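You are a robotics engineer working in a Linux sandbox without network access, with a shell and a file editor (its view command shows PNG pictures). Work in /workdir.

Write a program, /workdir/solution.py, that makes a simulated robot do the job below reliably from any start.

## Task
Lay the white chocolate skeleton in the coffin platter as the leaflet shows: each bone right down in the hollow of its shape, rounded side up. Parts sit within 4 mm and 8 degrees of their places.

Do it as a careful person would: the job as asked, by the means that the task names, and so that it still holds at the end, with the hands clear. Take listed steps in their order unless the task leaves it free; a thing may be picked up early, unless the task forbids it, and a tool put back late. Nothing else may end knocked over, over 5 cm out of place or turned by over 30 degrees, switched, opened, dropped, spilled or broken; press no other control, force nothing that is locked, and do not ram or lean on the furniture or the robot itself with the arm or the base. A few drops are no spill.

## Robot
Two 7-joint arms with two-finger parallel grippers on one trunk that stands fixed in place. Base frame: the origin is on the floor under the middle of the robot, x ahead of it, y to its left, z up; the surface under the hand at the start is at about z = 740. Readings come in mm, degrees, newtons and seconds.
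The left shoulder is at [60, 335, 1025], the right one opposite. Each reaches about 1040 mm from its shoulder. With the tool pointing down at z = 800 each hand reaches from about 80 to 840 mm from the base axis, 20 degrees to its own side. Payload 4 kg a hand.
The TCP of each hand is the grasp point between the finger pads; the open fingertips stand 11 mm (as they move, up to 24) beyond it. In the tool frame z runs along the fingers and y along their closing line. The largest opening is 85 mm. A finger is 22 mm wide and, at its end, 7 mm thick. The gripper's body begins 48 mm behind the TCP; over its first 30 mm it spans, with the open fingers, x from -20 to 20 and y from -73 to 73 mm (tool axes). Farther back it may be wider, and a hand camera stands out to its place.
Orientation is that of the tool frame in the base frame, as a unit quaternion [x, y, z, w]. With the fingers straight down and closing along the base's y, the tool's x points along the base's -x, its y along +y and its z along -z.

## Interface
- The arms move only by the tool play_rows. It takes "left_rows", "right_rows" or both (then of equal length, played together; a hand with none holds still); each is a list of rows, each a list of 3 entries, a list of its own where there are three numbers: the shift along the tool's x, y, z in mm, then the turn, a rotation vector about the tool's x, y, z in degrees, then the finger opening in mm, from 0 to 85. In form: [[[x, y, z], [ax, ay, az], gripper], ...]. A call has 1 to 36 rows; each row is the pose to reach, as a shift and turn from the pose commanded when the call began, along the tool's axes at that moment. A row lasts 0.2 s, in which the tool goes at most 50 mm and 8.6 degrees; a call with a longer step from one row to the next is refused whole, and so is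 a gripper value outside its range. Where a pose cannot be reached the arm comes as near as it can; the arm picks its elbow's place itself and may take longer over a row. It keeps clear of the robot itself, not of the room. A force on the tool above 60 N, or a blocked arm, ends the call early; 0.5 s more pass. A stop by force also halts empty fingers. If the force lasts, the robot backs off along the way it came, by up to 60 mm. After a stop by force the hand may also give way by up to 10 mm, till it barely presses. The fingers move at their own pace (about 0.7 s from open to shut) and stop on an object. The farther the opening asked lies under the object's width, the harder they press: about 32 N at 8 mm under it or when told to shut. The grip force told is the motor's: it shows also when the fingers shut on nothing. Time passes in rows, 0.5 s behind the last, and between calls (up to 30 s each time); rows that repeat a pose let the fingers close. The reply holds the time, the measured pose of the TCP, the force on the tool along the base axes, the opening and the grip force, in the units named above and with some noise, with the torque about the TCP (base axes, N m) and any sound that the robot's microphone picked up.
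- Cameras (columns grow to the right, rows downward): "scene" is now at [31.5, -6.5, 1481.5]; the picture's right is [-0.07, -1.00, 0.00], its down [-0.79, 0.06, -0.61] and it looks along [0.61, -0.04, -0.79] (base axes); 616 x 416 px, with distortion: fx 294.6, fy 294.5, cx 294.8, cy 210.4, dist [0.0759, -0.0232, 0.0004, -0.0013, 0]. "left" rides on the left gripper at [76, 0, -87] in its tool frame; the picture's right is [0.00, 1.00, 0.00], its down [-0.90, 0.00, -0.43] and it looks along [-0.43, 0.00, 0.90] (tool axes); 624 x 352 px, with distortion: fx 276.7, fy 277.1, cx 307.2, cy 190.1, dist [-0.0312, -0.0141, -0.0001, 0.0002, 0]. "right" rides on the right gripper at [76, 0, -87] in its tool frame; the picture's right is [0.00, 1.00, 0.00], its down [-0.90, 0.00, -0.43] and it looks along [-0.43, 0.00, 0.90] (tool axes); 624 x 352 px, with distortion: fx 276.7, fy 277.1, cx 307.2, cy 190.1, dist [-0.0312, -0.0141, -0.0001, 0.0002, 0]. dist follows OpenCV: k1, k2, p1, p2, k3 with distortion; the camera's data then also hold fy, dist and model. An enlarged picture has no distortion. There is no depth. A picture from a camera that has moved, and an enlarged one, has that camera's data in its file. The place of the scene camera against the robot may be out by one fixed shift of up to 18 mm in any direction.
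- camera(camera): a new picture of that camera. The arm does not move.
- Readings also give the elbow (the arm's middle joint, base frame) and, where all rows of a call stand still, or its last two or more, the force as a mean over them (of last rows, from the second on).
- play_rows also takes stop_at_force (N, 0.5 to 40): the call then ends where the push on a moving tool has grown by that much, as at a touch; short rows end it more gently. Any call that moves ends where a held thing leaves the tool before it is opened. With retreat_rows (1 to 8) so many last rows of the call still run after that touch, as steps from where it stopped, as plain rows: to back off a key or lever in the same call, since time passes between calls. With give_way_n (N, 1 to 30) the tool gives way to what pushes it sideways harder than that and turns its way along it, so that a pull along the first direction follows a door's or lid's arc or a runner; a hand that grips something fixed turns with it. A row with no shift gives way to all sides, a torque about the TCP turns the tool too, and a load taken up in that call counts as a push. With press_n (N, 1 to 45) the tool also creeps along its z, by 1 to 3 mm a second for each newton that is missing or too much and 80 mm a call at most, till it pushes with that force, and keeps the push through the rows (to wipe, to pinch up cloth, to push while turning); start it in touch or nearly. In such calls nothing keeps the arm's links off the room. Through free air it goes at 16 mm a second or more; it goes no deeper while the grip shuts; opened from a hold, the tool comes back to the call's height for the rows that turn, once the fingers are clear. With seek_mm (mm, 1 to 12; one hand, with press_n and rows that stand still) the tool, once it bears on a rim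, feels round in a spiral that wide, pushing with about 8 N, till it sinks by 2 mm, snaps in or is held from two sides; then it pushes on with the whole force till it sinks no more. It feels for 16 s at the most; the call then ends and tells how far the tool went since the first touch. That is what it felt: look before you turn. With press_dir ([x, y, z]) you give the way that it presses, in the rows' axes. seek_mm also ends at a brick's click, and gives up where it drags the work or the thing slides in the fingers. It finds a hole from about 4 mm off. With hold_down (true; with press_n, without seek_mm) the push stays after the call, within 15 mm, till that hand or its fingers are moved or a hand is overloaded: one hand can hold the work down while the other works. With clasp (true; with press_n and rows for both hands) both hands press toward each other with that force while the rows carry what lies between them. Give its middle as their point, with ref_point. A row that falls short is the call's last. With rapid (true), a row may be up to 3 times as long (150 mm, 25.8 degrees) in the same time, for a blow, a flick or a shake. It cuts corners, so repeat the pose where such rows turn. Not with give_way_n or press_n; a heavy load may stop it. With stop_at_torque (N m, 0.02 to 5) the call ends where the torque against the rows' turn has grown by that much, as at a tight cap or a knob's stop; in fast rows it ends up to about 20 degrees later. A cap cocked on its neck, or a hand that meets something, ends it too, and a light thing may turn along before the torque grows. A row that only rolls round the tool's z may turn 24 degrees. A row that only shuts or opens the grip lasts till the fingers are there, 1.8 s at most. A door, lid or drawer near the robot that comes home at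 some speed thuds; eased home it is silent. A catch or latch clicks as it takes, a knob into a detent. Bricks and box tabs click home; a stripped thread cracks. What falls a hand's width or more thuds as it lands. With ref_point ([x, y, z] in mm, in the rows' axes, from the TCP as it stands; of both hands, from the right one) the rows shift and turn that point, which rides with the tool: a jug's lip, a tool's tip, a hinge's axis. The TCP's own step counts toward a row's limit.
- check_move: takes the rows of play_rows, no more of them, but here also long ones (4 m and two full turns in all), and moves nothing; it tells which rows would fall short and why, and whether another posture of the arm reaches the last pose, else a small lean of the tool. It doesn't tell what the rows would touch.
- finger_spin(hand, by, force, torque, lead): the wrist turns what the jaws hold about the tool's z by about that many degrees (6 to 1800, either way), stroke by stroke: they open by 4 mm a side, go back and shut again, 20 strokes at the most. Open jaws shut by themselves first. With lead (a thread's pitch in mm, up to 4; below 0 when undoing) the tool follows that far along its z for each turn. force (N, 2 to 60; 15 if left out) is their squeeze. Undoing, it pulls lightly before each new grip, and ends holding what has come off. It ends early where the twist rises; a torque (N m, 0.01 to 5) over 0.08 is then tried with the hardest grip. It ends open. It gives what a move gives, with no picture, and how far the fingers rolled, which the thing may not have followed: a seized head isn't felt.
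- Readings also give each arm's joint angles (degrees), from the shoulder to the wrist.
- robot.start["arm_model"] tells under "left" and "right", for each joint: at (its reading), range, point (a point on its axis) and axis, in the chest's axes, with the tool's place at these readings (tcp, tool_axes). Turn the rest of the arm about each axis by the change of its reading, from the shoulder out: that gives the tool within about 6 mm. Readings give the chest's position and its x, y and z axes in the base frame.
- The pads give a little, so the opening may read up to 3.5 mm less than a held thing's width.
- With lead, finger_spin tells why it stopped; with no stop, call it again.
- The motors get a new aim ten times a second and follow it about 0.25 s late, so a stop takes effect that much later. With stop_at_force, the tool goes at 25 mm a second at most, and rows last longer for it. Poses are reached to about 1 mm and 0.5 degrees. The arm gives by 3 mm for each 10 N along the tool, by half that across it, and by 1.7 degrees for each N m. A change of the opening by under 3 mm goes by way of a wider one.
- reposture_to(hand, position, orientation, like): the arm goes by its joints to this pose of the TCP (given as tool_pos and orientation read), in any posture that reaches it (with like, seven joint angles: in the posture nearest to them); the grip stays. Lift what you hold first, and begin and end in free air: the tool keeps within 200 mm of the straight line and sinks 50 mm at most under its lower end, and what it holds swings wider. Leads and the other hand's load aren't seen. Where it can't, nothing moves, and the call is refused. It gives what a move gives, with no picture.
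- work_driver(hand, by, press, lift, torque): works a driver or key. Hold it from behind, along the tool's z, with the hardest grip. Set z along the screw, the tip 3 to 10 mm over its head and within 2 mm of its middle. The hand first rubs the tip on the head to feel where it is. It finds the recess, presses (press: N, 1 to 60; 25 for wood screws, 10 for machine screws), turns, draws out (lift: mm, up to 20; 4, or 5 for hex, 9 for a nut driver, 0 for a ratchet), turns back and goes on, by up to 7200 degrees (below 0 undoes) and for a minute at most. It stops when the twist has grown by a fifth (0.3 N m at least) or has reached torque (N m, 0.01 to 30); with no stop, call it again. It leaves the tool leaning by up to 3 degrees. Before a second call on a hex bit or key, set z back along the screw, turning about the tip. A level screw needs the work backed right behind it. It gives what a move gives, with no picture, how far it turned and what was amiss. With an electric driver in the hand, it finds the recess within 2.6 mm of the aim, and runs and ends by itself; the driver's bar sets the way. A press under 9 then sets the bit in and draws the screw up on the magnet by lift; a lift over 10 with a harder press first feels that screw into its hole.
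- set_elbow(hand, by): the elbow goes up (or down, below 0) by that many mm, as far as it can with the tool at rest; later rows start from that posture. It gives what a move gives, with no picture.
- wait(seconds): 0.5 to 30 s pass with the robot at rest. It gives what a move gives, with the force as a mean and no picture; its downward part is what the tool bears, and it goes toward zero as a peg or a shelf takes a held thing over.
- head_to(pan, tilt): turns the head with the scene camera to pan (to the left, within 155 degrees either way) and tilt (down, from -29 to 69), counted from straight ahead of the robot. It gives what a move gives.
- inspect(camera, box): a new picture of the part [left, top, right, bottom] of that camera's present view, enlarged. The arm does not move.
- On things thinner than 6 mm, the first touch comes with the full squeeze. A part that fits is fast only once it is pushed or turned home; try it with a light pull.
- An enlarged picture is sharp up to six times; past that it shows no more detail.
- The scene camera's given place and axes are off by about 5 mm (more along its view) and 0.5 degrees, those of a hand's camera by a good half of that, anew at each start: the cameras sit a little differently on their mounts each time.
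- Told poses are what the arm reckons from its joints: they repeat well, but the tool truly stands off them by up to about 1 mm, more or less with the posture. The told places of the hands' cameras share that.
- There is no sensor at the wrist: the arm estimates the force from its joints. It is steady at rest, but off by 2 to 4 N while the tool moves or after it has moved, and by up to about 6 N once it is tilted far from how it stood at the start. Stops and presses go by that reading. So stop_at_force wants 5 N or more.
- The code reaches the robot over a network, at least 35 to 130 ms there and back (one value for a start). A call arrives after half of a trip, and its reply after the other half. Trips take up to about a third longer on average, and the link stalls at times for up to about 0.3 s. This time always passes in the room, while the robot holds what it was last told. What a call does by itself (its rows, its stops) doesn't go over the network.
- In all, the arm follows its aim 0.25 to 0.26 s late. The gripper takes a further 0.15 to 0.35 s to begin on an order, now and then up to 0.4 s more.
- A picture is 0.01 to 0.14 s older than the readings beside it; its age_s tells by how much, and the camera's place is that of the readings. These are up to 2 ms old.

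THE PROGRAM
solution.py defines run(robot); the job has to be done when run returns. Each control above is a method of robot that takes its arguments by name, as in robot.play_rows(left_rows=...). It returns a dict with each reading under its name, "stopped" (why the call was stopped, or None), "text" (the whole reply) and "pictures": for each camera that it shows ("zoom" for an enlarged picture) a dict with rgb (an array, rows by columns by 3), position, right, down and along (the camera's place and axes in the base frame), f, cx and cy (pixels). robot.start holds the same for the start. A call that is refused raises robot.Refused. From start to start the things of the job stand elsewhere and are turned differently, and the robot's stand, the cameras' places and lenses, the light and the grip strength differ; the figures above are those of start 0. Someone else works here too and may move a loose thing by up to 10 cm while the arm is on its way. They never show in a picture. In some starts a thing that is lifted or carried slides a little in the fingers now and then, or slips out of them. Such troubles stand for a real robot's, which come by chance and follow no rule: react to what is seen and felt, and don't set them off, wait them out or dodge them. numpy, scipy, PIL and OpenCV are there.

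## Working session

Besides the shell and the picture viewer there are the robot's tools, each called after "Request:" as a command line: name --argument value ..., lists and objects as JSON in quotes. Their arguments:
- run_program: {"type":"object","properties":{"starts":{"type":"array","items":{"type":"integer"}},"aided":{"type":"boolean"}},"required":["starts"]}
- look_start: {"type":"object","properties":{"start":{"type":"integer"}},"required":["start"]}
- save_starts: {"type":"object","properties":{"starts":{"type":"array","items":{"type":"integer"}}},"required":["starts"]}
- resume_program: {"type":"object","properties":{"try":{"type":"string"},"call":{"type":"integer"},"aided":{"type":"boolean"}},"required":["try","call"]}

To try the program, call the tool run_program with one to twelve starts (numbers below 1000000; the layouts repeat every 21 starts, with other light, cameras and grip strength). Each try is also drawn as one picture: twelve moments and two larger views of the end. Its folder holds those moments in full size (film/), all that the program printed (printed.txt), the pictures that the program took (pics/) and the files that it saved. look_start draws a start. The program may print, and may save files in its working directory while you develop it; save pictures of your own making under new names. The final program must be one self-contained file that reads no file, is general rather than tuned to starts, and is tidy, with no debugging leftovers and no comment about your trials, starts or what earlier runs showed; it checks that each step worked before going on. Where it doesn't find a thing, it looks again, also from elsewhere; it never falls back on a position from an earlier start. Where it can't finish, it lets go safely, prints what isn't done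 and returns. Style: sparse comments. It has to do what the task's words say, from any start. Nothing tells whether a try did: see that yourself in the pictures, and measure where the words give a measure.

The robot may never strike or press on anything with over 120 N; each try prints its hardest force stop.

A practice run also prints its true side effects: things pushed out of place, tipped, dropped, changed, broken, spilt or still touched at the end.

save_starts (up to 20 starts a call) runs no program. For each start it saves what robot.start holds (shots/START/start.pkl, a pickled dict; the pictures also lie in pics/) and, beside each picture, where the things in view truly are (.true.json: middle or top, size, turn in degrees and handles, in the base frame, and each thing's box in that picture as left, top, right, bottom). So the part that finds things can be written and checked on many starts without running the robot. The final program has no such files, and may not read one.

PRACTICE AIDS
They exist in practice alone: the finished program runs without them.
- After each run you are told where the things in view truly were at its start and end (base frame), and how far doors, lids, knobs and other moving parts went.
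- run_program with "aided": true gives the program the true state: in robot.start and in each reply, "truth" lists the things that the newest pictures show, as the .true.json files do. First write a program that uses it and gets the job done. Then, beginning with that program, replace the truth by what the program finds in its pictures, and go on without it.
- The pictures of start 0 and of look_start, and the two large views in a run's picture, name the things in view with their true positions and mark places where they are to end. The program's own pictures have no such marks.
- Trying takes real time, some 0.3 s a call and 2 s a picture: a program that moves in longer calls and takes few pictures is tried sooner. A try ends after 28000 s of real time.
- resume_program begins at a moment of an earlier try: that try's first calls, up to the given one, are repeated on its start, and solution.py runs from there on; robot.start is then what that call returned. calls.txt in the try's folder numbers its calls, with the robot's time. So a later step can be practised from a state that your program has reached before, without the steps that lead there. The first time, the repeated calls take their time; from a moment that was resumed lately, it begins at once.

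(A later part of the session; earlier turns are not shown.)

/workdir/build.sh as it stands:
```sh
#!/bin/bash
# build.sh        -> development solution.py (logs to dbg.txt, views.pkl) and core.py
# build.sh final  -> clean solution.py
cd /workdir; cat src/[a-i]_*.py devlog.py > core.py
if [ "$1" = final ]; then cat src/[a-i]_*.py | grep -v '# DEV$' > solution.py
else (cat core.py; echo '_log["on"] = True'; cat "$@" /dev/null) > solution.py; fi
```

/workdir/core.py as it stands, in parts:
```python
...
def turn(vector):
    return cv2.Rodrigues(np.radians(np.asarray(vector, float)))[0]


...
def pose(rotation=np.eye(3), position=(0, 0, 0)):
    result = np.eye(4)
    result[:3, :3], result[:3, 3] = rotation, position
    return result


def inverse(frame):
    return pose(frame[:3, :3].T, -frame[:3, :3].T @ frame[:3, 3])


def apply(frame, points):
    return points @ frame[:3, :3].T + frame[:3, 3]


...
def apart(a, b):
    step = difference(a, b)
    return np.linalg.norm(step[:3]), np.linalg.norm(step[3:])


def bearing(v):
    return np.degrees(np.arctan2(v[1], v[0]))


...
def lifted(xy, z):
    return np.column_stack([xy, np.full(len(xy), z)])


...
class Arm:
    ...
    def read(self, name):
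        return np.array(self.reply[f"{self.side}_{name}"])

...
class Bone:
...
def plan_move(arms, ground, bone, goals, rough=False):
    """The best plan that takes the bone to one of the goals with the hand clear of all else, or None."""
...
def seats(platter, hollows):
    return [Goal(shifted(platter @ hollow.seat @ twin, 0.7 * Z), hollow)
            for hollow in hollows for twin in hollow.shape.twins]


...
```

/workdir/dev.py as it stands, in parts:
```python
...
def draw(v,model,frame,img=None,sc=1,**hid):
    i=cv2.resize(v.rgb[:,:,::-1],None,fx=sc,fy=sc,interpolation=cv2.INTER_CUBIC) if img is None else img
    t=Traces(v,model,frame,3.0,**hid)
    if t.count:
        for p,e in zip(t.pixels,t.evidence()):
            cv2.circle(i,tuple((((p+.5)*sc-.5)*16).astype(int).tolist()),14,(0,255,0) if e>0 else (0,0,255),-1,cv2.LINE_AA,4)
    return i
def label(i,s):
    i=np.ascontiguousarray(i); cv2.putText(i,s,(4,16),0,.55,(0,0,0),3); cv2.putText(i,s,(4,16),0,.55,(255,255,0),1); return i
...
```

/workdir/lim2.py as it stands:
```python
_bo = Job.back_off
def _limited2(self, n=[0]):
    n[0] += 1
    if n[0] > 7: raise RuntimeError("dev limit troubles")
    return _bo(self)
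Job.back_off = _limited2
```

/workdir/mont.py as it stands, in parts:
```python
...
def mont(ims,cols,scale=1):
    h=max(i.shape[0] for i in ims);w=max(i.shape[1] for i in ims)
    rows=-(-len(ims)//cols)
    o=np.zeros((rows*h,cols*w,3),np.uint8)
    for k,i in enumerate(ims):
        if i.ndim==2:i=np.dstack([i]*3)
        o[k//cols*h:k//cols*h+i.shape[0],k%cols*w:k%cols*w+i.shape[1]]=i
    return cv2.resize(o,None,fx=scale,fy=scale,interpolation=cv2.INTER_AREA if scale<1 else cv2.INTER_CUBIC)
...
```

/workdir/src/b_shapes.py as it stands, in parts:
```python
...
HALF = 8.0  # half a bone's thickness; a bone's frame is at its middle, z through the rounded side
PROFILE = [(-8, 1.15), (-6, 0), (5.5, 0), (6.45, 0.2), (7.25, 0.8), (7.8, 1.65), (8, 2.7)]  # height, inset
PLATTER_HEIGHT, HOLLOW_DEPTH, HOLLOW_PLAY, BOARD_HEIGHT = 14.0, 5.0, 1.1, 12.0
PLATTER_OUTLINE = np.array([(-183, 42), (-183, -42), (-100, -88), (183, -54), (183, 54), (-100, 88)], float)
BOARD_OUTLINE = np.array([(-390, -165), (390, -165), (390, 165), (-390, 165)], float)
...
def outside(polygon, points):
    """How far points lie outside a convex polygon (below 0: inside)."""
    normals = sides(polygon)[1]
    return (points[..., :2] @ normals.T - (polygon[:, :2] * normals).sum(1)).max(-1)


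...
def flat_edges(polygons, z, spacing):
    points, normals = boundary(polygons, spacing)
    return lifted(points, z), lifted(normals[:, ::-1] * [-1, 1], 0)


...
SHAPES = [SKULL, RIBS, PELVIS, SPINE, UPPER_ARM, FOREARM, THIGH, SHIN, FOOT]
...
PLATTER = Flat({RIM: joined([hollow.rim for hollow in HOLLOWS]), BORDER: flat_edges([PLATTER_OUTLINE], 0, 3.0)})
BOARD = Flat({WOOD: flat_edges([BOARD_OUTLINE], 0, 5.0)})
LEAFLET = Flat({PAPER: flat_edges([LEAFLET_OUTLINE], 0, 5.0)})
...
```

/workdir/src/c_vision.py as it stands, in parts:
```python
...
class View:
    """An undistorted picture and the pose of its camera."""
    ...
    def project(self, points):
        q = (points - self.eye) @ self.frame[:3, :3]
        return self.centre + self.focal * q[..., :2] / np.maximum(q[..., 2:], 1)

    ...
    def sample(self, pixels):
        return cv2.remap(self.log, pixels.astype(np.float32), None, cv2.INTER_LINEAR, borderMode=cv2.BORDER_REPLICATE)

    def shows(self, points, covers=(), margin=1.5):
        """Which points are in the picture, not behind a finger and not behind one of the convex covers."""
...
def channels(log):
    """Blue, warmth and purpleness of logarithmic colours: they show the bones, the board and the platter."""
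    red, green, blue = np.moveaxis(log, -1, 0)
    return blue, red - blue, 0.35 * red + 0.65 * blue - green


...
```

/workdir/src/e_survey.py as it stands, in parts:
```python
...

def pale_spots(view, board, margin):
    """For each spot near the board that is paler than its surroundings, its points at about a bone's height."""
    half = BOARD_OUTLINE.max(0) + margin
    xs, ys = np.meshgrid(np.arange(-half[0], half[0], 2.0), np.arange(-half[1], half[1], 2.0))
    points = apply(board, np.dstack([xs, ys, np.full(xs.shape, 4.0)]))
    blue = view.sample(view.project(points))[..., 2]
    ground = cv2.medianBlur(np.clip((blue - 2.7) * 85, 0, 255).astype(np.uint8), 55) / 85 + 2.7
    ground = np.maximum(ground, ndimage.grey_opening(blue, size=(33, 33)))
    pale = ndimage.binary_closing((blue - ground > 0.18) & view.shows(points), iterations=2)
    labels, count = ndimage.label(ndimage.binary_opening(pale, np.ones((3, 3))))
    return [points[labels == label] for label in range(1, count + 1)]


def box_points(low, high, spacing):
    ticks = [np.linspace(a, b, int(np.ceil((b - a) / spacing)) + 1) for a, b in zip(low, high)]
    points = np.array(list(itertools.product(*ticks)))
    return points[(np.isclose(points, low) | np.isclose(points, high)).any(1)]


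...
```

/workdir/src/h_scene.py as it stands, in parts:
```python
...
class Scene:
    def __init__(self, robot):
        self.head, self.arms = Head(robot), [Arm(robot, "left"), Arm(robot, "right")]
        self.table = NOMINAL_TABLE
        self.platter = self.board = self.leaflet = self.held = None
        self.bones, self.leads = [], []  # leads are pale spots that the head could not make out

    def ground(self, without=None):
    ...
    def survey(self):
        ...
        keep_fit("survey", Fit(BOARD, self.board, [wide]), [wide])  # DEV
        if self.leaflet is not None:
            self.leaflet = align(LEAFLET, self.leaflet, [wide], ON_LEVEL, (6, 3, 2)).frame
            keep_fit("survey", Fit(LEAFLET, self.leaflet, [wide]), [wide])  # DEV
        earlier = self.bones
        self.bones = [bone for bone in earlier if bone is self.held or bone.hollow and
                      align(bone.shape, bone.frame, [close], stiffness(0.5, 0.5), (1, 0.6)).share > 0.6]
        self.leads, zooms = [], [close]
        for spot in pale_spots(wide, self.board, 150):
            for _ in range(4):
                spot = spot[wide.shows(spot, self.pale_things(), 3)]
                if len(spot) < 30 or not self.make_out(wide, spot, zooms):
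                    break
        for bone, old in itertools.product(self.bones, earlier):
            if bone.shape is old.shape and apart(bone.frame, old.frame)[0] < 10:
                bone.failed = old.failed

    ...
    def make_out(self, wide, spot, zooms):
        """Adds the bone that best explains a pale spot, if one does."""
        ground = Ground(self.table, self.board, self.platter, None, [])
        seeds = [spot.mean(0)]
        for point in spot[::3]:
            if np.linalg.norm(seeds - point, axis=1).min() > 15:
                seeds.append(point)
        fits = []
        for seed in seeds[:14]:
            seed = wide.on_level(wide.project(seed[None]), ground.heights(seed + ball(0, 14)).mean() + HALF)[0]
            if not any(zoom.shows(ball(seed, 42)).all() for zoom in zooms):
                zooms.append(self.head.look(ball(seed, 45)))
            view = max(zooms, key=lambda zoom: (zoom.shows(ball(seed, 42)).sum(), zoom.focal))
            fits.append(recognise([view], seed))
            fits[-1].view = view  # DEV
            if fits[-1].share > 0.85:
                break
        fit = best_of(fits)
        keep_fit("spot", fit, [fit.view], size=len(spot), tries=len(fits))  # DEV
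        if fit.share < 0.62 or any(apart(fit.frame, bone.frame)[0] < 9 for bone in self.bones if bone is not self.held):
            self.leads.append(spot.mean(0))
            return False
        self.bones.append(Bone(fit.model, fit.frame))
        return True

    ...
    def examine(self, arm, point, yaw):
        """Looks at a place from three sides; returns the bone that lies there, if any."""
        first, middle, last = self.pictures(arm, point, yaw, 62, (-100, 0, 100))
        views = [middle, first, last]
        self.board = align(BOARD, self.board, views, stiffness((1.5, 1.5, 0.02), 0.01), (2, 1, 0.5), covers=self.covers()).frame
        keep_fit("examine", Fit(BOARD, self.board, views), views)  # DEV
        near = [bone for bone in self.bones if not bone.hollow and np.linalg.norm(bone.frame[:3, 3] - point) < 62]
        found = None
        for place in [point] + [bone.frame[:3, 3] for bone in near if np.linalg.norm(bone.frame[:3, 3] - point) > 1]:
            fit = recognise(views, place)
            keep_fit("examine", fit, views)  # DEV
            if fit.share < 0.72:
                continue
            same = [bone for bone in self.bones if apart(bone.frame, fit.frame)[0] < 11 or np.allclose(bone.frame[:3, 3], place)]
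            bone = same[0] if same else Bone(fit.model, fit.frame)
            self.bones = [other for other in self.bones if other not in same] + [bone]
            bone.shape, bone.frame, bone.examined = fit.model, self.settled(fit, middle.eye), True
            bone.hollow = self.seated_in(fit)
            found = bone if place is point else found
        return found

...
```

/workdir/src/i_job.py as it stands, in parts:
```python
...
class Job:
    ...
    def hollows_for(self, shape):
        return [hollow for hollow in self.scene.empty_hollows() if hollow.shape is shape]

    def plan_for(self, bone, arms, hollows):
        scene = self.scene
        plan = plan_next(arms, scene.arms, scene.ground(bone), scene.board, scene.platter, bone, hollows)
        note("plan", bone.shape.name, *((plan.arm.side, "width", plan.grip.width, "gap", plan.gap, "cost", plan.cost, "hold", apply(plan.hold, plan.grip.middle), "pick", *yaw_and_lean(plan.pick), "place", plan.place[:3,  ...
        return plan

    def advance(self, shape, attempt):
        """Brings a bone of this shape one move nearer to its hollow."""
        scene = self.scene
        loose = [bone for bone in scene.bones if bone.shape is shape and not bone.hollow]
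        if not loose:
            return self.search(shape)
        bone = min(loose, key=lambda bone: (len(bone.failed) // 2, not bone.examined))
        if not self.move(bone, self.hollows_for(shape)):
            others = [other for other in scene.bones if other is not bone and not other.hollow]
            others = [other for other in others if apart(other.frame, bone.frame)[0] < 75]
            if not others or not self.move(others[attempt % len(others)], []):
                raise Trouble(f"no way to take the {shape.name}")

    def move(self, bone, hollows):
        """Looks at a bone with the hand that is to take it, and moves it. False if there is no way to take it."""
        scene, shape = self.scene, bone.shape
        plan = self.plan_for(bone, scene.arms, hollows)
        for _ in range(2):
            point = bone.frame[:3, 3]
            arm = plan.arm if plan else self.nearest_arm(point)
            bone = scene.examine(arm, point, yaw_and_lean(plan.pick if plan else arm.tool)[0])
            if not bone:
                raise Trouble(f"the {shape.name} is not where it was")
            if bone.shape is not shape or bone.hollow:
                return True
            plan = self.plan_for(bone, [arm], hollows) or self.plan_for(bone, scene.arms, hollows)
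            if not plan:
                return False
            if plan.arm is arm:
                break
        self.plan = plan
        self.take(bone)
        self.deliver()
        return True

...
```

Request:
run_program --starts '[16]' --aided true

```text
start 16: the program ran to its end; ended at 232 s after 93 calls; force stops 0; side effects: none; picture: runs/009_start16/film.png
truly, at the start (base frame, mm): coffin platter middle [650.0, -44.0, 759.0], turned -90.0 degrees; chocolate skull middle [606.0, -360.0, 760.0], turned 139.0 degrees; chocolate rib cage middle [472.0, 78.0, 756.0], turned 47.0 degrees; chocolate spine middle [517.0, -358.0, 760.0], turned -152.0 degrees; chocolate pelvis middle [551.0, 326.0, 760.0], turned 28.0 degrees; chocolate upper arm bone middle [471.0, 159.0, 748.0], turned 99.0 degrees; chocolate upper arm bone middle [668.0, -452.0, 748.0], turned -45.0 degrees; chocolate forearm middle [514.0, -125.0, 760.0], turned 66.0 degrees; chocolate forearm middle [627.0, 345.0, 760.0], turned 169.0 degrees; chocolate thigh bone middle [785.0, -388.0, 760.0], turned 169.0 degrees; chocolate thigh bone middle [614.0, 190.0, 760.0], turned -99.0 degrees; chocolate shin bone middle [704.0, 229.0, 760.0], turned 11.0 degrees; chocolate shin bone middle [505.0, -421.0, 760.0], turned 169.0 degrees; chocolate foot middle [773.0, 113.0, 760.0], turned -24.0 degrees; chocolate foot middle [697.0, -354.0, 760.0], turned -75.0 degrees; bone board middle [650.0, -42.0, 746.0], turned -90.0 degrees
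truly, at the end (base frame, mm): coffin platter middle [650.0, -44.0, 759.0], turned -90.0 degrees; chocolate skull middle [650.0, 99.0, 768.0], turned -90.0 degrees; chocolate rib cage middle [650.0, 43.0, 768.0], turned -90.0 degrees; chocolate spine middle [517.0, -358.0, 760.0], turned -152.0 degrees; chocolate pelvis middle [551.0, 326.0, 760.0], turned 28.0 degrees; chocolate upper arm bone middle [471.0, 159.0, 748.0], turned 99.0 degrees; chocolate upper arm bone middle [668.0, -452.0, 748.0], turned -45.0 degrees; chocolate forearm middle [514.0, -125.0, 760.0], turned 66.0 degrees; chocolate forearm middle [627.0, 345.0, 760.0], turned 169.0 degrees; chocolate thigh bone middle [785.0, -388.0, 760.0], turned 169.0 degrees; chocolate thigh bone middle [614.0, 190.0, 760.0], turned -99.0 degrees; chocolate shin bone middle [704.0, 229.0, 760.0], turned 11.0 degrees; chocolate shin bone middle [505.0, -421.0, 760.0], turned 169.0 degrees; chocolate foot middle [773.0, 113.0, 760.0], turned -24.0 degrees; chocolate foot middle [697.0, -354.0, 760.0], turned -75.0 degrees; bone board middle [650.0, -42.0, 746.0], turned -90.0 degrees
Looking again: no way to take the rib cage
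Traceback (most recent call last):
  File "solution.py", line 1667, in run
    _run(_Spy(robot))
    ~~~~^^^^^^^^^^^^^
  File "solution.py", line 1601, in run
    job.work()
    ~~~~~~~~^^
  File "solution.py", line 1387, in work
    self.advance(waiting[0].shape, tries[waiting[0]])
    ~~~~~~~~~~~~^^^^^^^^^^^^^^^^^^^^^^^^^^^^^^^^^^^^^
  File "solution.py", line 1676, in _limited
    if n[0] > 3: raise RuntimeError("dev limit")
                 ^^^^^^^^^^^^^^^^^^^^^^^^^^^^^^^
RuntimeError: dev limit
```

```bash
cd /workdir && tail -n +38 runs/009_start16/dbg.txt | grep -v ' play ' | cut -c1-220 | head -75
```

```text
47 c27 FIT spot [13] rib cage [472.6  78.1 756.2] yaw 46.6 tilt 17.1 score 327/336 share 0.96 2nd 182 size 568 tries 1 | TRUE ok [0.6 0.1 0.2] 47.0 18
48 c27 FIT spot [13] upper arm bone [476.6 160.1 748.2] yaw 101.8 tilt 143.8 score 64/199 share 0.72 2nd 44 size 97 tries 3 | TRUE ok [5.6 1.1 0.2] 99.0 0
51 c28 FIT spot [14] shin bone [ 509.4 -424.7  753.7] yaw 168.8 tilt 0.0 score 114/154 share 0.87 2nd 66 size 157 tries 1 | TRUE ok [ 4.4 -3.7 -6.3] 169.0 0
52 c29 FIT spot [15] forearm [ 515.2 -125.2  758.2] yaw 61.2 tilt 10.3 score 117/182 share 0.89 2nd 86 size 220 tries 1 | TRUE ok [ 1.2 -0.2 -1.8] 66.0 0
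53 c29 FIT spot [14] spine [ 518.7 -359.2  757.8] yaw 27.2 tilt 0.0 score 79/104 share 0.91 2nd 68 size 108 tries 1 | TRUE ok [ 1.7 -1.2 -2.2] -152.0 0
55 c30 FIT spot [16] pelvis [550.7 325.4 761. ] yaw 27.9 tilt 174.2 score 123/183 share 0.91 2nd 111 size 307 tries 1 | TRUE ok [-0.3 -0.6  1. ] 28.0 0
56 c31 FIT spot [17] skull [ 609.  -362.4  755.9] yaw 138.5 tilt 0.0 score 190/215 share 0.93 2nd 105 size 430 tries 1 | TRUE ok [ 3.  -2.4 -4.1] 139.0 0
59 c31 FIT spot [16] forearm [634.7 350.  752. ] yaw 167.5 tilt 9.6 score 100/174 share 0.84 2nd 96 size 201 tries 5 | TRUE ok [ 7.7  5.  -8. ] 169.0 0
66 c32 FIT spot [11] forearm [596.9 102.3 770.2] yaw -104.3 tilt 66.5 score 89/207 share 0.71 2nd 81 size 460 tries 8 | TRUE WRONG chocolate thigh bone [-17.1 -87.7  10.2] -99.0 0
68 c32 FIT spot [18] shin bone [593.8  94.6 768.4] yaw 80.7 tilt 66.2 score 62/172 share 0.69 2nd 16 size 297 tries 7 | TRUE WRONG chocolate thigh bone [-20.2 -95.4   8.4] -99.0 0
71 c32 FIT spot [16] pelvis [617.7 196.9 757.2] yaw -155.3 tilt 131.9 score 55/109 share 0.8 2nd 55 size 223 tries 6 | TRUE WRONG chocolate thigh bone [ 3.7  6.9 -2.8] -99.0 0
72 c32 FIT spot [15] rib cage [605.3 -19.4 777. ] yaw 66.9 tilt 132.3 score 28/114 share 0.66 2nd 23 size 196 tries 4 | TRUE WRONG chocolate forearm [ 91.3 105.6  17. ] 66.0 0
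73 c32 FIT spot [18] skull [606.8  27.5 775.2] yaw 104.2 tilt 128.8 score 32/120 share 0.68 2nd 24 size 36 tries 1 | TRUE WRONG chocolate rib cage [134.8 -50.5  19.2] 47.0 18
73 c32 FIT spot [11] upper arm bone [614.2 -83.4 777.8] yaw 99.5 tilt 112.2 score 11/158 share 0.55 2nd 4 size 51 tries 1 | TRUE WRONG chocolate forearm [100.2  41.6  17.8] 66.0 0
74 c32 FIT spot [15] shin bone [ 597.9 -168.6  769. ] yaw 77.3 tilt 61.2 score 61/173 share 0.65 2nd 33 size 76 tries 2 | TRUE WRONG chocolate forearm [ 83.9 -43.6   9. ] 66.0 0
75 c32 FIT spot [17] upper arm bone [ 670.  -453.1  745.1] yaw -46.1 tilt 178.8 score 56/175 share 0.67 2nd 45 size 115 tries 3 | TRUE ok [ 2.  -1.1 -2.9] -45.0 0
76 c32 FIT spot [18] rib cage [677.8   4.3 781.5] yaw 177.2 tilt 122.9 score 17/220 share 0.57 2nd -5 size 89 tries 1 | TRUE WRONG chocolate foot [ -95.2 -108.7   21.5] -24.0 0
76 c32 FIT spot [18] thigh bone [676.1  61.3 772.5] yaw -40.2 tilt 47.3 score 26/119 share 0.62 2nd 19 size 40 tries 1 | TRUE WRONG chocolate foot [-96.9 -51.7  12.5] -24.0 0
76 c32 FIT spot [18] shin bone [708.4 230.2 756.1] yaw -169.3 tilt 0.0 score 107/144 share 0.89 2nd 69 size 181 tries 1 | TRUE ok [ 4.4  1.2 -3.9] 11.0 0
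77 c32 FIT spot [17] foot [ 698.4 -355.1  758.7] yaw -74.5 tilt 0.0 score 67/107 share 0.86 2nd 55 size 97 tries 1 | TRUE ok [ 1.4 -1.1 -1.3] -75.0 0
85 c33 FIT spot [19] thigh bone [ 786.3 -388.8  758.1] yaw -11.1 tilt 176.4 score 107/233 share 0.82 2nd 75 size 207 tries 2 | TRUE ok [ 1.3 -0.8 -1.9] 169.0 0
86 c33 FIT spot [11] foot [776.  112.8 757.9] yaw -23.3 tilt 0.0 score 68/102 share 0.87 2nd 61 size 84 tries 1 | TRUE ok [ 3.  -0.2 -2.1] -24.0 0
131 c33 plan rib cage
149 c39 FIT examine [21, 20, 22] board [650.6 -41.9 752.2] yaw -90.1 tilt 0.0 score 7/122 share 0.48
150 c39 FIT examine [21, 20, 22] rib cage [472.6  77.3 756.4] yaw 46.4 tilt 18.2 score 1010/1023 share 0.96 2nd 359 | TRUE ok [ 0.6 -0.7  0.4] 47.0 18
193 c39 plan rib cage
238 c39 plan rib cage
238 c39 TROUBLE no way to take the rib cage
254 c41 board contrast 0.64
255 c42 FIT survey [24] platter [650.3 -44.  766.2] yaw -90.1 tilt 0.0 score 941/1154 share 1.0
256 c43 FIT survey [25] board [649.3 -42.3 752.2] yaw -90.1 tilt 0.0 score 377/444 share 0.92
256 c43 FIT survey [25] leaflet [842.1 -44.2 740.2] yaw 1.0 tilt 60.0 score 217/198 share 1.0
257 c44 FIT spot [26] rib cage [472.6  78.1 756.2] yaw 46.6 tilt 17.1 score 329/336 share 0.96 2nd 182 size 565 tries 1 | TRUE ok [0.6 0.1 0.2] 47.0 18
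258 c44 FIT spot [26] upper arm bone [476.4 160.  748.4] yaw 101.9 tilt 143.9 score 65/199 share 0.71 2nd 45 size 99 tries 3 | TRUE ok [5.4 1.  0.4] 99.0 0
260 c45 FIT spot [27] shin bone [ 508.9 -424.2  754.5] yaw 168.8 tilt 0.0 score 112/154 share 0.87 2nd 71 size 160 tries 1 | TRUE ok [ 3.9 -3.2 -5.5] 169.0 0
261 c46 FIT spot [28] forearm [ 515.  -125.5  758.7] yaw 63.9 tilt 4.7 score 119/180 share 0.91 2nd 87 size 226 tries 1 | TRUE ok [ 1.  -0.5 -1.3] 66.0 0
262 c46 FIT spot [27] spine [ 519.  -359.4  757.4] yaw -152.9 tilt 0.0 score 78/104 share 0.88 2nd 67 size 110 tries 1 | TRUE ok [ 2.  -1.4 -2.6] -152.0 0
263 c47 FIT spot [29] pelvis [550.9 325.5 760.8] yaw 27.9 tilt 174.4 score 122/183 share 0.92 2nd 109 size 303 tries 1 | TRUE ok [-0.1 -0.5  0.8] 28.0 0
265 c48 FIT spot [30] skull [ 609.  -362.6  755.7] yaw 138.6 tilt 0.0 score 193/215 share 0.93 2nd 104 size 433 tries 1 | TRUE ok [ 3.  -2.6 -4.3] 139.0 0
267 c48 FIT spot [29] forearm [636.2 350.8 750.4] yaw 167.7 tilt 10.6 score 94/174 share 0.82 2nd 91 size 228 tries 6 | TRUE ok [ 9.2  5.8 -9.6] 169.0 0
270 c49 FIT spot [31] thigh bone [614.4 189.5 759.8] yaw 80.8 tilt 175.5 score 122/221 share 0.86 2nd 112 size 229 tries 1 | TRUE ok [ 0.4 -0.5 -0.2] -99.0 0
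275 c49 FIT spot [31] forearm [600.  103.5 766.9] yaw -105.0 tilt 66.9 score 87/206 share 0.7 2nd 79 size 677 tries 13 | TRUE WRONG chocolate thigh bone [-14.  -86.5   6.9] -99.0 0
279 c49 FIT spot [31] shin bone [596.7  99.3 768.4] yaw 62.9 tilt 67.8 score 61/168 share 0.65 2nd 23 size 514 tries 11 | TRUE WRONG chocolate thigh bone [-17.3 -90.7   8.4] -99.0 0
280 c49 FIT spot [24] forearm [613.9 -96.  777.9] yaw -102.0 tilt 112.5 score 29/219 share 0.56 2nd 18 size 50 tries 1 | TRUE ok [99.9 29.  17.9] 66.0 0
280 c49 FIT spot [28] shin bone [ 598.5 -169.8  768.7] yaw -105.5 tilt 63.0 score 58/170 share 0.67 2nd 40 size 68 tries 1 | TRUE WRONG chocolate forearm [ 84.5 -44.8   8.7] 66.0 0
281 c49 FIT spot [30] upper arm bone [ 658.1 -444.9  758.4] yaw 134.2 tilt 180.0 score 60/173 share 0.66 2nd 45 size 116 tries 3 | TRUE ok [-9.9  7.1 10.4] -45.0 0
282 c49 FIT spot [24] forearm [674.9  14.  779. ] yaw -102.6 tilt 133.1 score 39/150 share 0.68 2nd 27 size 89 tries 1 | TRUE WRONG chocolate foot [-98.1 -99.   19. ] -24.0 0
282 c49 FIT spot [31] skull [675.4  62.6 772.7] yaw -96.8 tilt 47.3 score 18/114 share 0.6 2nd 12 size 73 tries 1 | TRUE WRONG chocolate foot [-97.6 -50.4  12.7] -24.0 0
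283 c49 FIT spot [31] shin bone [708.5 230.1 756. ] yaw 10.9 tilt 0.0 score 98/144 share 0.88 2nd 57 size 173 tries 1 | TRUE ok [ 4.5  1.1 -4. ] 11.0 0
283 c49 FIT spot [30] foot [ 698.7 -355.4  758.3] yaw -74.6 tilt 0.0 score 74/107 share 0.88 2nd 61 size 90 tries 1 | TRUE ok [ 1.7 -1.4 -1.7] -75.0 0
291 c50 FIT spot [32] thigh bone [ 787.2 -389.4  757.2] yaw -10.8 tilt 176.9 score 98/234 share 0.73 2nd 70 size 205 tries 4 | TRUE ok [ 2.2 -1.4 -2.8] 169.0 0
292 c50 FIT spot [24] foot [774.7 112.6 758.7] yaw -24.9 tilt 172.1 score 66/111 share 0.88 2nd 43 size 89 tries 1 | TRUE ok [ 1.7 -0.4 -1.3] -24.0 0
292 c50 plan rib cage right width 50.0 gap 6 cost 5.65 hold [ 3.    0.   19.07] pick 135.5 [  1.76 -15.54   0.  ] place [646.62  42.01 788.81] -0.06 [-0.   -2.24  0.  ] True
300 c56 elbow 35.2 [ 35.7  63.5 -26.3  35.1  23.4  84.6  84.8] [-0.16  0.17 -0.32 -0.09  0.04 -0.14] 174.6
300 c57 FIT examine [34, 33, 35] board [649.8 -42.3 752.2] yaw -90.1 tilt 0.0 score -7/119 share 0.45
302 c57 FIT examine [34, 33, 35] rib cage [472.   78.5 756.1] yaw 46.4 tilt 18.1 score 1031/1024 share 0.97 2nd 359 | TRUE ok [-0.   0.5  0.1] 47.0 18
302 c57 plan rib cage right width 50.0 gap 6 cost 6.29 hold [ 3.    0.   19.27] pick 135.27 [  2.07 -15.89   0.  ] place [646.32  42.01 788.96] -0.06 [-0.   -3.09  0.  ] True
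305 c59 FIT pregrasp [36] rib cage [471.9  78.7 756.2] yaw 46.3 tilt 18.1 score 350/336 share 0.98 step [-0.04  0.2   0.03 -0.09 -0.05 -0.09] | TRUE ok [-0.1  0.7  0.2] 47.0 18
316 c64 FIT held [37] rib cage [651.3  42.7 792. ] yaw -90.0 tilt 0.7 score 315/307 share 0.97 step [ 0.51 -0.02 -0.25 -0.07 -0.88  0.16] | TRUE ok [0.3 0.7 0. ] -90.0 1
317 c64 FIT slid [37] rib cage [651.8  42.6 792.9] yaw -89.9 tilt 0.3 score 316/308 share 0.97 step [ 1.03  0.   -1.04 -0.17 -0.34  0.02] | TRUE ok [0.8 0.6 0.9] -90.0 1
317 c64 FIT hover [37] platter [650.6 -43.3 766.2] yaw -90.0 tilt 0.0 score 479/480 share 1.0 step [0.23 0.73 0.  ]
327 c72 FIT check [38, 39] platter [650.2 -43.5 765.9] yaw -90.1 tilt 0.1 score 1217/1195 share 1.0
327 c72 FIT check [38, 39] rib cage [650.6  43.  768.1] yaw -89.8 tilt 0.3 score 564/571 share 0.97 seat [-0.6   0.29 -0.87  0.1   0.27  0.28] | TRUE ok [0.6 0.  0.1] -90.0 0
327 c72 plan skull right width 44.0 gap 6 cost 7.91 hold [ 0.   -0.   21.61] pick -41.43 [-6.62 -7.5   0.  ] place [650.42  98.4  791.15] 89.94 [10.   -0.01  0.  ] True
332 c78 FIT examine [41, 40, 42] board [649.8 -41.  752.2] yaw -90.1 tilt 0.0 score -34/82 share 0.3
333 c78 FIT examine [41, 40, 42] skull [ 605.6 -360.   759.7] yaw 138.5 tilt 0.0 score 697/675 share 0.98 2nd 436 | TRUE ok [-0.4  0.  -0.3] 139.0 0
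333 c78 plan skull right width 44.0 gap 6 cost 7.63 hold [-0.   -0.   21.42] pick -41.48 [-6.62 -7.49  0.  ] place [650.42  98.43 790.97] 89.94 [10.   -0.01  0.  ] True
335 c80 FIT pregrasp [43] skull [ 606.2 -359.9  760.2] yaw 138.5 tilt 0.1 score 231/219 share 0.98 step [ 0.63  0.16 -0.01  0.03  0.04  0.  ] | TRUE ok [0.2 0.1 0.2] 139.0 0
343 c85 FIT held [44] skull [649.7  98.4 792. ] yaw -90.3 tilt 0.1 score 176/208 share 0.9 step [ 0.04  0.08 -0.13 -0.    0.21  0.08] | TRUE ok [0.7 0.4 0. ] -90.0 0
343 c85 FIT slid [44] skull [649.7  98.7 792.5] yaw -90.3 tilt 0.3 score 178/207 share 0.9 step [ 0.37  0.07 -0.61 -0.02  0.44  0.04] | TRUE ok [0.7 0.7 0.5] -90.0 0
343 c85 FIT hover [44] platter [649.9 -43.1 766.2] yaw -90.1 tilt 0.0 score 128/123 share 1.0 step [-0.16  0.94  0.  ]
352 c93 FIT check [45, 46] platter [650.1 -43.1 766.3] yaw -90.1 tilt 0.0 score 387/433 share 1.0
352 c93 FIT check [45, 46] skull [650.   99.5 768.1] yaw -90.2 tilt 0.8 score 362/342 share 1.0 seat [-0.12 -0.36 -1.21  0.21 -0.73 -0.11] | TRUE ok [-0.   0.5  0.1] -90.0 0
352 c93 Traceback (most recent call last):
  File "solution.py", line 1667, in run
```

```bash
cd /workdir && sed -i 's/= 14.0, 5.0, 1.1, 12.0/= 14.0, 6.0, 1.1, 12.0/' src/b_shapes.py && cat >> dev.py <<'E'
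MODELS={s.name:s for s in SHAPES}; MODELS.update(platter=PLATTER,board=BOARD,leaflet=LEAFLET)
class Lazy:
    def __init__(s,raw): s.raw=raw; s.c={}
    def __len__(s): return len(s.raw)
    def __getitem__(s,k):
        if k not in s.c:
            if len(s.c)>40: s.c.clear()
            v=View.__new__(View); v.__dict__.update(s.raw[k]); v.rgb=cv2.imdecode(v.png,1)
            v.log=np.log(cv2.GaussianBlur(v.rgb.astype(np.float32),(0,0),0.7)+15); s.c[k]=v
        return s.c[k]
def load(run):
    import glob
    V,F=[],[]
    with open(glob.glob(f'/workdir/runs/{run}')[0]+'/views.pkl','rb') as f:
        while True:
            try: k,d=pickle.load(f)
            except EOFError: break
            (V if k=='view' else F).append(d)
    return Lazy(V),F
E
cat > show.py <<'E'
# show.py RUN COLS SCALE view numbers... : pictures with all fits drawn
from dev import *
import sys
V,F=load(sys.argv[1]); ims=[]
for n in sys.argv[4:]:
    raw=n.endswith('r'); n=int(n.rstrip('r'))
    i=np.ascontiguousarray(V[n].rgb[:,:,::-1])
    for f in F:
        if n in f['views'] and f['tag']!='slid' and not raw: i=draw(V[n],MODELS[f['name']],f['frame'],i)
    ims.append(label(i,str(n)))
cv2.imwrite('pics/show.png',mont(ims,int(sys.argv[2]),float(sys.argv[3])))
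E
./build.sh; python3 show.py 009_start16 3 0.85 12r 13 17 33 36 37
```

```text
(no output)
```

View /workdir/pics/show.png

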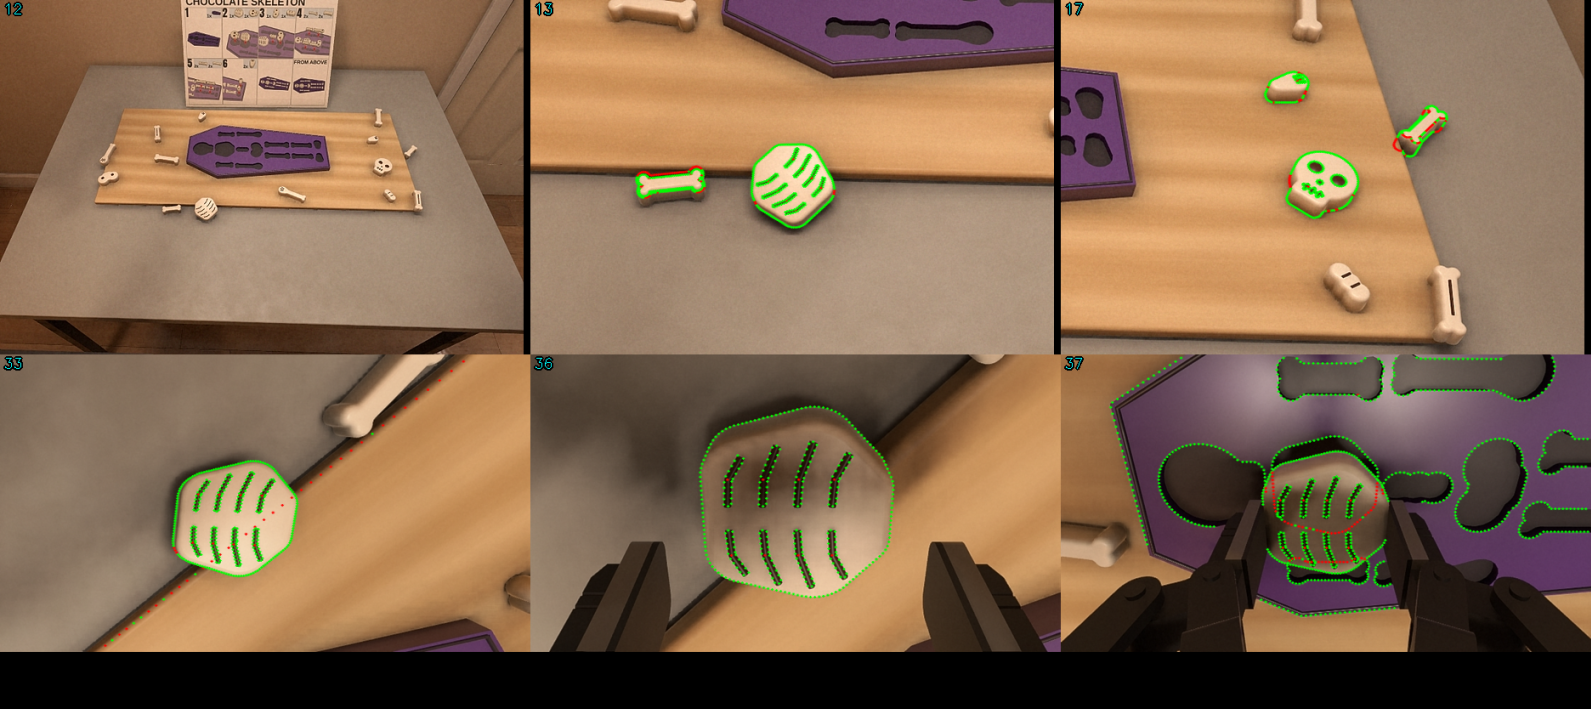

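```bash
cd /workdir && cat > ed.py <<'E'
def sub(path, *pairs):
    p='/workdir/src/'+path; s=open(p).read()
    for old,new in zip(pairs[::2],pairs[1::2]):
        if isinstance(old,tuple):
            a=s.index(old[0]); b=s.index(old[1],a+1) if old[1] else len(s); s=s[:a]+new+s[b:]
        else:
            assert s.count(old)==1,(s.count(old),old); s=s.replace(old,new)
    open(p,'w').write(s)
E
python3 - <<'E'
from ed import sub
sub('e_survey.py',('def pale_spots','def box_points'),'''def pale_spots(view, board, platter, margin):
    """For each spot near the board that is paler than its surroundings, its points at about a bone's height."""
    half = BOARD_OUTLINE.max(0) + margin
    xs, ys = np.meshgrid(np.arange(-half[0], half[0], 2.0), np.arange(-half[1], half[1], 2.0))
    points = apply(board, np.dstack([xs, ys, np.full(xs.shape, 4.0)]))
    blue, _, purple = channels(view.sample(view.project(points)))
    body = apply(platter, np.vstack([lifted(PLATTER_OUTLINE, z) for z in (0, -PLATTER_HEIGHT)]))
    shown = view.shows(points)
    dark = shown & ~view.shows(points, [body])
    ring = ndimage.binary_dilation(dark, iterations=12) & ~dark
    even = np.where(dark, np.median(blue[ring if ring.any() else shown]), blue)
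    ground = cv2.medianBlur(np.clip((even - 2.7) * 85, 0, 255).astype(np.uint8), 55) / 85 + 2.7
    ground = np.maximum(ground, ndimage.grey_opening(even, size=(33, 33)))
    pale = ndimage.binary_closing((blue - ground > 0.18) & (purple < np.median(purple) + 0.1) & shown, iterations=2)
    labels, count = ndimage.label(ndimage.binary_opening(pale, np.ones((3, 3))))
    return [points[labels == label] for label in range(1, count + 1)]


''')
sub('b_shapes.py',"flat_edges([BOARD_OUTLINE], 0, 5.0)","flat_edges([BOARD_OUTLINE - np.sign(BOARD_OUTLINE)], 0, 5.0)")
sub('h_scene.py',"pale_spots(wide, self.board, 150)","pale_spots(wide, self.board, self.platter, 150)",
"        self.bones, self.leads = [], []  # leads are pale spots that the head could not make out\n",
"        self.bones = []\n        self.leads = []  # pale spots that the head could not make out\n        self.blanks = []  # places where a hand found nothing\n",
"        if fit.share < 0.62 or any(apart(fit.frame, bone.frame)[0] < 9 for bone in self.bones if bone is not self.held):\n",
"        taken = self.blanks + [bone.frame[:3, 3] for bone in self.bones if bone is not self.held]\n        if fit.share < 0.62 or any(np.linalg.norm(fit.frame[:3, 3] - place) < 10 for place in taken):\n",
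"""            if fit.share < 0.72:
                continue
""","""            if fit.share < 0.72:
                self.blanks += [point] * (place is point)
                continue
""")
sub('i_job.py',"""        loose = [bone for bone in scene.bones if bone.shape is shape and not bone.hollow]
        if not loose:
""","""        for bone in scene.bones:
            if not bone.hollow and outside(PLATTER_OUTLINE, apply(inverse(scene.platter), bone.frame[:3, 3])) < 0:
                if len(bone.failed) < 4 and self.move(bone, self.hollows_for(shape) if bone.shape is shape else []):
                    return
        loose = [bone for bone in scene.bones if bone.shape is shape and not bone.hollow]
        if not loose:
""",
"""        plan = self.plan_for(bone, scene.arms, hollows)
        for _ in range(2):""","""        if bone.examined:
            plan = self.plan_for(bone, scene.arms, hollows)
        else:
            upright = Bone(shape, pose(turn(bearing(bone.frame[:3, 0]) * Z), (*bone.frame[:2, 3], scene.board[2, 3] + HALF)))
            plan = plan_move(scene.arms, scene.ground(bone), upright, seats(scene.platter, hollows))
        for _ in range(2):""")
E
./build.sh lim2.py; python3 - <<'E'
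from dev import *
V,F=load('009_start16')
P=[f for f in F if f['tag']=='survey']
for sp in pale_spots(V[12],P[1]['frame'],P[0]['frame'],150): print(len(sp),sp.mean(0).round(),end='; ')
E
```

```text
568 [476.  78. 756.]; 97 [471. 159. 756.]; 157 [ 513. -427.  756.]; 220 [ 523. -124.  756.]; 108 [ 525. -363.  756.]; 307 [560. 330. 756.]; 430 [ 616. -366.  756.]; 201 [638. 349. 756.]; 220 [624. 193. 756.]; 115 [ 668. -452.  756.]; 181 [715. 232. 756.]; 97 [ 707. -359.  756.]; 207 [ 795. -394.  756.]; 83 [783. 114. 756.]; 1224 [857. 111. 756.]; 753 [ 893. -246.  756.]; 34 [894.  60. 756.]; 15 [893.  47. 756.]; 61 [904. 153. 756.]; 112 [930.  69. 756.]; 9 [922.  44. 756.]; 155 [ 952. -147.  756.]; 
```

Request:
run_program --starts '[16,11,19]' --aided true

```text
start 16: the program ran to its end; ended at 630 s after 404 calls; force stops 0; side effects: none; picture: runs/010_start16/film.png
truly, at the start (base frame, mm): coffin platter middle [650.0, -44.0, 759.0], turned -90.0 degrees; chocolate skull middle [606.0, -360.0, 760.0], turned 139.0 degrees; chocolate rib cage middle [472.0, 78.0, 756.0], turned 47.0 degrees; chocolate spine middle [517.0, -358.0, 760.0], turned -152.0 degrees; chocolate pelvis middle [551.0, 326.0, 760.0], turned 28.0 degrees; chocolate upper arm bone middle [471.0, 159.0, 748.0], turned 99.0 degrees; chocolate upper arm bone middle [668.0, -452.0, 748.0], turned -45.0 degrees; chocolate forearm middle [514.0, -125.0, 760.0], turned 66.0 degrees; chocolate forearm middle [627.0, 345.0, 760.0], turned 169.0 degrees; chocolate thigh bone middle [785.0, -388.0, 760.0], turned 169.0 degrees; chocolate thigh bone middle [614.0, 190.0, 760.0], turned -99.0 degrees; chocolate shin bone middle [704.0, 229.0, 760.0], turned 11.0 degrees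; chocolate shin bone middle [505.0, -421.0, 760.0], turned 169.0 degrees; chocolate foot middle [773.0, 113.0, 760.0], turned -24.0 degrees; chocolate foot middle [697.0, -354.0, 760.0], turned -75.0 degrees; bone board middle [650.0, -42.0, 746.0], turned -90.0 degrees
truly, at the end (base frame, mm): coffin platter middle [650.0, -44.0, 759.0], turned -90.0 degrees; chocolate skull middle [650.0, 98.0, 768.0], turned -90.0 degrees; chocolate rib cage middle [650.0, 42.0, 768.0], turned -90.0 degrees; chocolate spine middle [650.0, -5.0, 768.0], turned -90.0 degrees; chocolate pelvis middle [650.0, -41.0, 768.0], turned -90.0 degrees; chocolate upper arm bone middle [597.0, 41.0, 768.0], turned 90.0 degrees; chocolate upper arm bone middle [703.0, 40.0, 768.0], turned 90.0 degrees; chocolate forearm middle [596.0, -22.0, 768.0], turned -90.0 degrees; chocolate forearm middle [706.0, -22.0, 768.0], turned -90.0 degrees; chocolate thigh bone middle [669.0, -95.0, 768.0], turned 90.0 degrees; chocolate thigh bone middle [631.0, -95.0, 768.0], turned -90.0 degrees; chocolate shin bone middle [631.0, -160.0, 768.0], turned -90.0 degrees; chocolate shin bone middle [669.0, -159.0, 768.0], turned 90.0 degrees; chocolate foot middle [627.0, -202.0, 768.0], turned 180.0 degrees; chocolate foot middle [673.0, -203.0, 768.0], turned 1.0 degrees
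Looking again: stopped in row 7 (right hand): the held thing left the tool; the commanded pose is now the measured one
Looking again: stopped in row 11 (right hand): the held thing left the tool; the commanded pose is now the measured one
The skeleton is laid in the platter.

start 11: the program ran to its end; ended at 686 s after 437 calls; force stops 0; side effects: none; picture: runs/010_start11/film.png
truly, at the start (base frame, mm): coffin platter middle [650.0, -44.0, 759.0], turned -90.0 degrees; chocolate skull middle [665.0, -403.0, 760.0], turned 136.0 degrees; chocolate rib cage middle [474.0, 237.0, 757.0], turned 47.0 degrees; chocolate spine middle [805.0, -135.0, 760.0], turned 55.0 degrees; chocolate pelvis middle [709.0, 380.0, 748.0], turned -103.0 degrees; chocolate upper arm bone middle [450.0, 124.0, 748.0], turned -89.0 degrees; chocolate upper arm bone middle [771.0, -443.0, 756.0], turned -103.0 degrees; chocolate forearm middle [487.0, -206.0, 760.0], turned -150.0 degrees; chocolate forearm middle [526.0, 90.0, 760.0], turned -80.0 degrees; chocolate thigh bone middle [793.0, -336.0, 760.0], turned -45.0 degrees; chocolate thigh bone middle [644.0, 192.0, 760.0], turned 64.0 degrees; chocolate shin bone middle [743.0, 222.0, 760.0], turned 38.0 degrees; chocolate shin bone middle [591.0, -414.0, 760.0], turned -15.0 degrees; chocolate foot middle [577.0, 326.0, 760.0], turned 59.0 degrees; chocolate foot middle [443.0, -292.0, 748.0], turned -174.0 degrees; bone board middle [650.0, -42.0, 746.0], turned -90.0 degrees
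truly, at the end (base frame, mm): coffin platter middle [650.0, -44.0, 759.0], turned -90.0 degrees; chocolate skull middle [651.0, 99.0, 768.0], turned -90.0 degrees; chocolate rib cage middle [650.0, 42.0, 768.0], turned -90.0 degrees; chocolate spine middle [651.0, -4.0, 768.0], turned 91.0 degrees; chocolate pelvis middle [650.0, -42.0, 768.0], turned -90.0 degrees; chocolate upper arm bone middle [597.0, 40.0, 768.0], turned 90.0 degrees; chocolate upper arm bone middle [703.0, 41.0, 768.0], turned 90.0 degrees; chocolate forearm middle [595.0, -23.0, 768.0], turned -90.0 degrees; chocolate forearm middle [705.0, -22.0, 768.0], turned -90.0 degrees; chocolate thigh bone middle [669.0, -95.0, 768.0], turned 90.0 degrees; chocolate thigh bone middle [631.0, -95.0, 768.0], turned -90.0 degrees; chocolate shin bone middle [631.0, -160.0, 768.0], turned -90.0 degrees; chocolate shin bone middle [669.0, -161.0, 768.0], turned 90.0 degrees; chocolate foot middle [627.0, -203.0, 768.0], turned -180.0 degrees; chocolate foot middle [672.0, -204.0, 768.0], turned 1.0 degrees
Looking again: the upper arm bone has moved
The skeleton is laid in the platter.

start 19: the program ran to its end; ended at 889 s after 586 calls; force stops 0; side effects: none; picture: runs/010_start19/film.png
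truly, at the start (base frame, mm): coffin platter middle [650.0, -44.0, 759.0], turned -90.0 degrees; chocolate skull middle [735.0, -451.0, 754.0], turned -13.0 degrees; chocolate rib cage middle [542.0, 202.0, 760.0], turned 17.0 degrees; chocolate spine middle [476.0, -375.0, 755.0], turned -2.0 degrees; chocolate pelvis middle [526.0, 348.0, 760.0], turned 139.0 degrees; chocolate upper arm bone middle [451.0, 136.0, 748.0], turned 110.0 degrees; chocolate upper arm bone middle [836.0, -350.0, 748.0], turned -50.0 degrees; chocolate forearm middle [586.0, -344.0, 760.0], turned 11.0 degrees; chocolate forearm middle [460.0, 196.0, 755.0], turned 24.0 degrees; chocolate thigh bone middle [776.0, -283.0, 760.0], turned 160.0 degrees; chocolate thigh bone middle [614.0, 190.0, 760.0], turned -99.0 degrees; chocolate shin bone middle [745.0, 283.0, 760.0], turned 169.0 degrees; chocolate shin bone middle [575.0, -414.0, 760.0], turned 154.0 degrees; chocolate foot middle [473.0, 42.0, 748.0], turned -98.0 degrees; chocolate foot middle [654.0, -457.0, 748.0], turned 76.0 degrees; bone board middle [650.0, -42.0, 746.0], turned -90.0 degrees
truly, at the end (base frame, mm): coffin platter middle [650.0, -44.0, 759.0], turned -90.0 degrees; chocolate skull middle [650.0, 99.0, 768.0], turned -90.0 degrees; chocolate rib cage middle [650.0, 41.0, 768.0], turned -90.0 degrees; chocolate spine middle [650.0, -5.0, 768.0], turned 90.0 degrees; chocolate pelvis middle [650.0, -42.0, 768.0], turned -90.0 degrees; chocolate upper arm bone middle [597.0, 40.0, 768.0], turned -90.0 degrees; chocolate upper arm bone middle [703.0, 39.0, 768.0], turned 90.0 degrees; chocolate forearm middle [705.0, -21.0, 768.0], turned -90.0 degrees; chocolate forearm middle [595.0, -22.0, 768.0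], turned -90.0 degrees; chocolate thigh bone middle [669.0, -94.0, 768.0], turned 90.0 degrees; chocolate thigh bone middle [630.0, -95.0, 768.0], turned 90.0 degrees; chocolate shin bone middle [631.0, -160.0, 768.0], turned 90.0 degrees; chocolate shin bone middle [669.0, -161.0, 768.0], turned -90.0 degrees; chocolate foot middle [627.0, -203.0, 768.0], turned -180.0 degrees; chocolate foot middle [672.0, -203.0, 768.0], turned 1.0 degrees
Looking again: the rib cage did not come up
Looking again: the foot is not where it was
Looking again: stopped in row 14 (right hand): the held thing left the tool; the commanded pose is now the measured one
Looking again: the foot is not where it was
Looking again: the foot is not where it was
The skeleton is laid in the platter.
```

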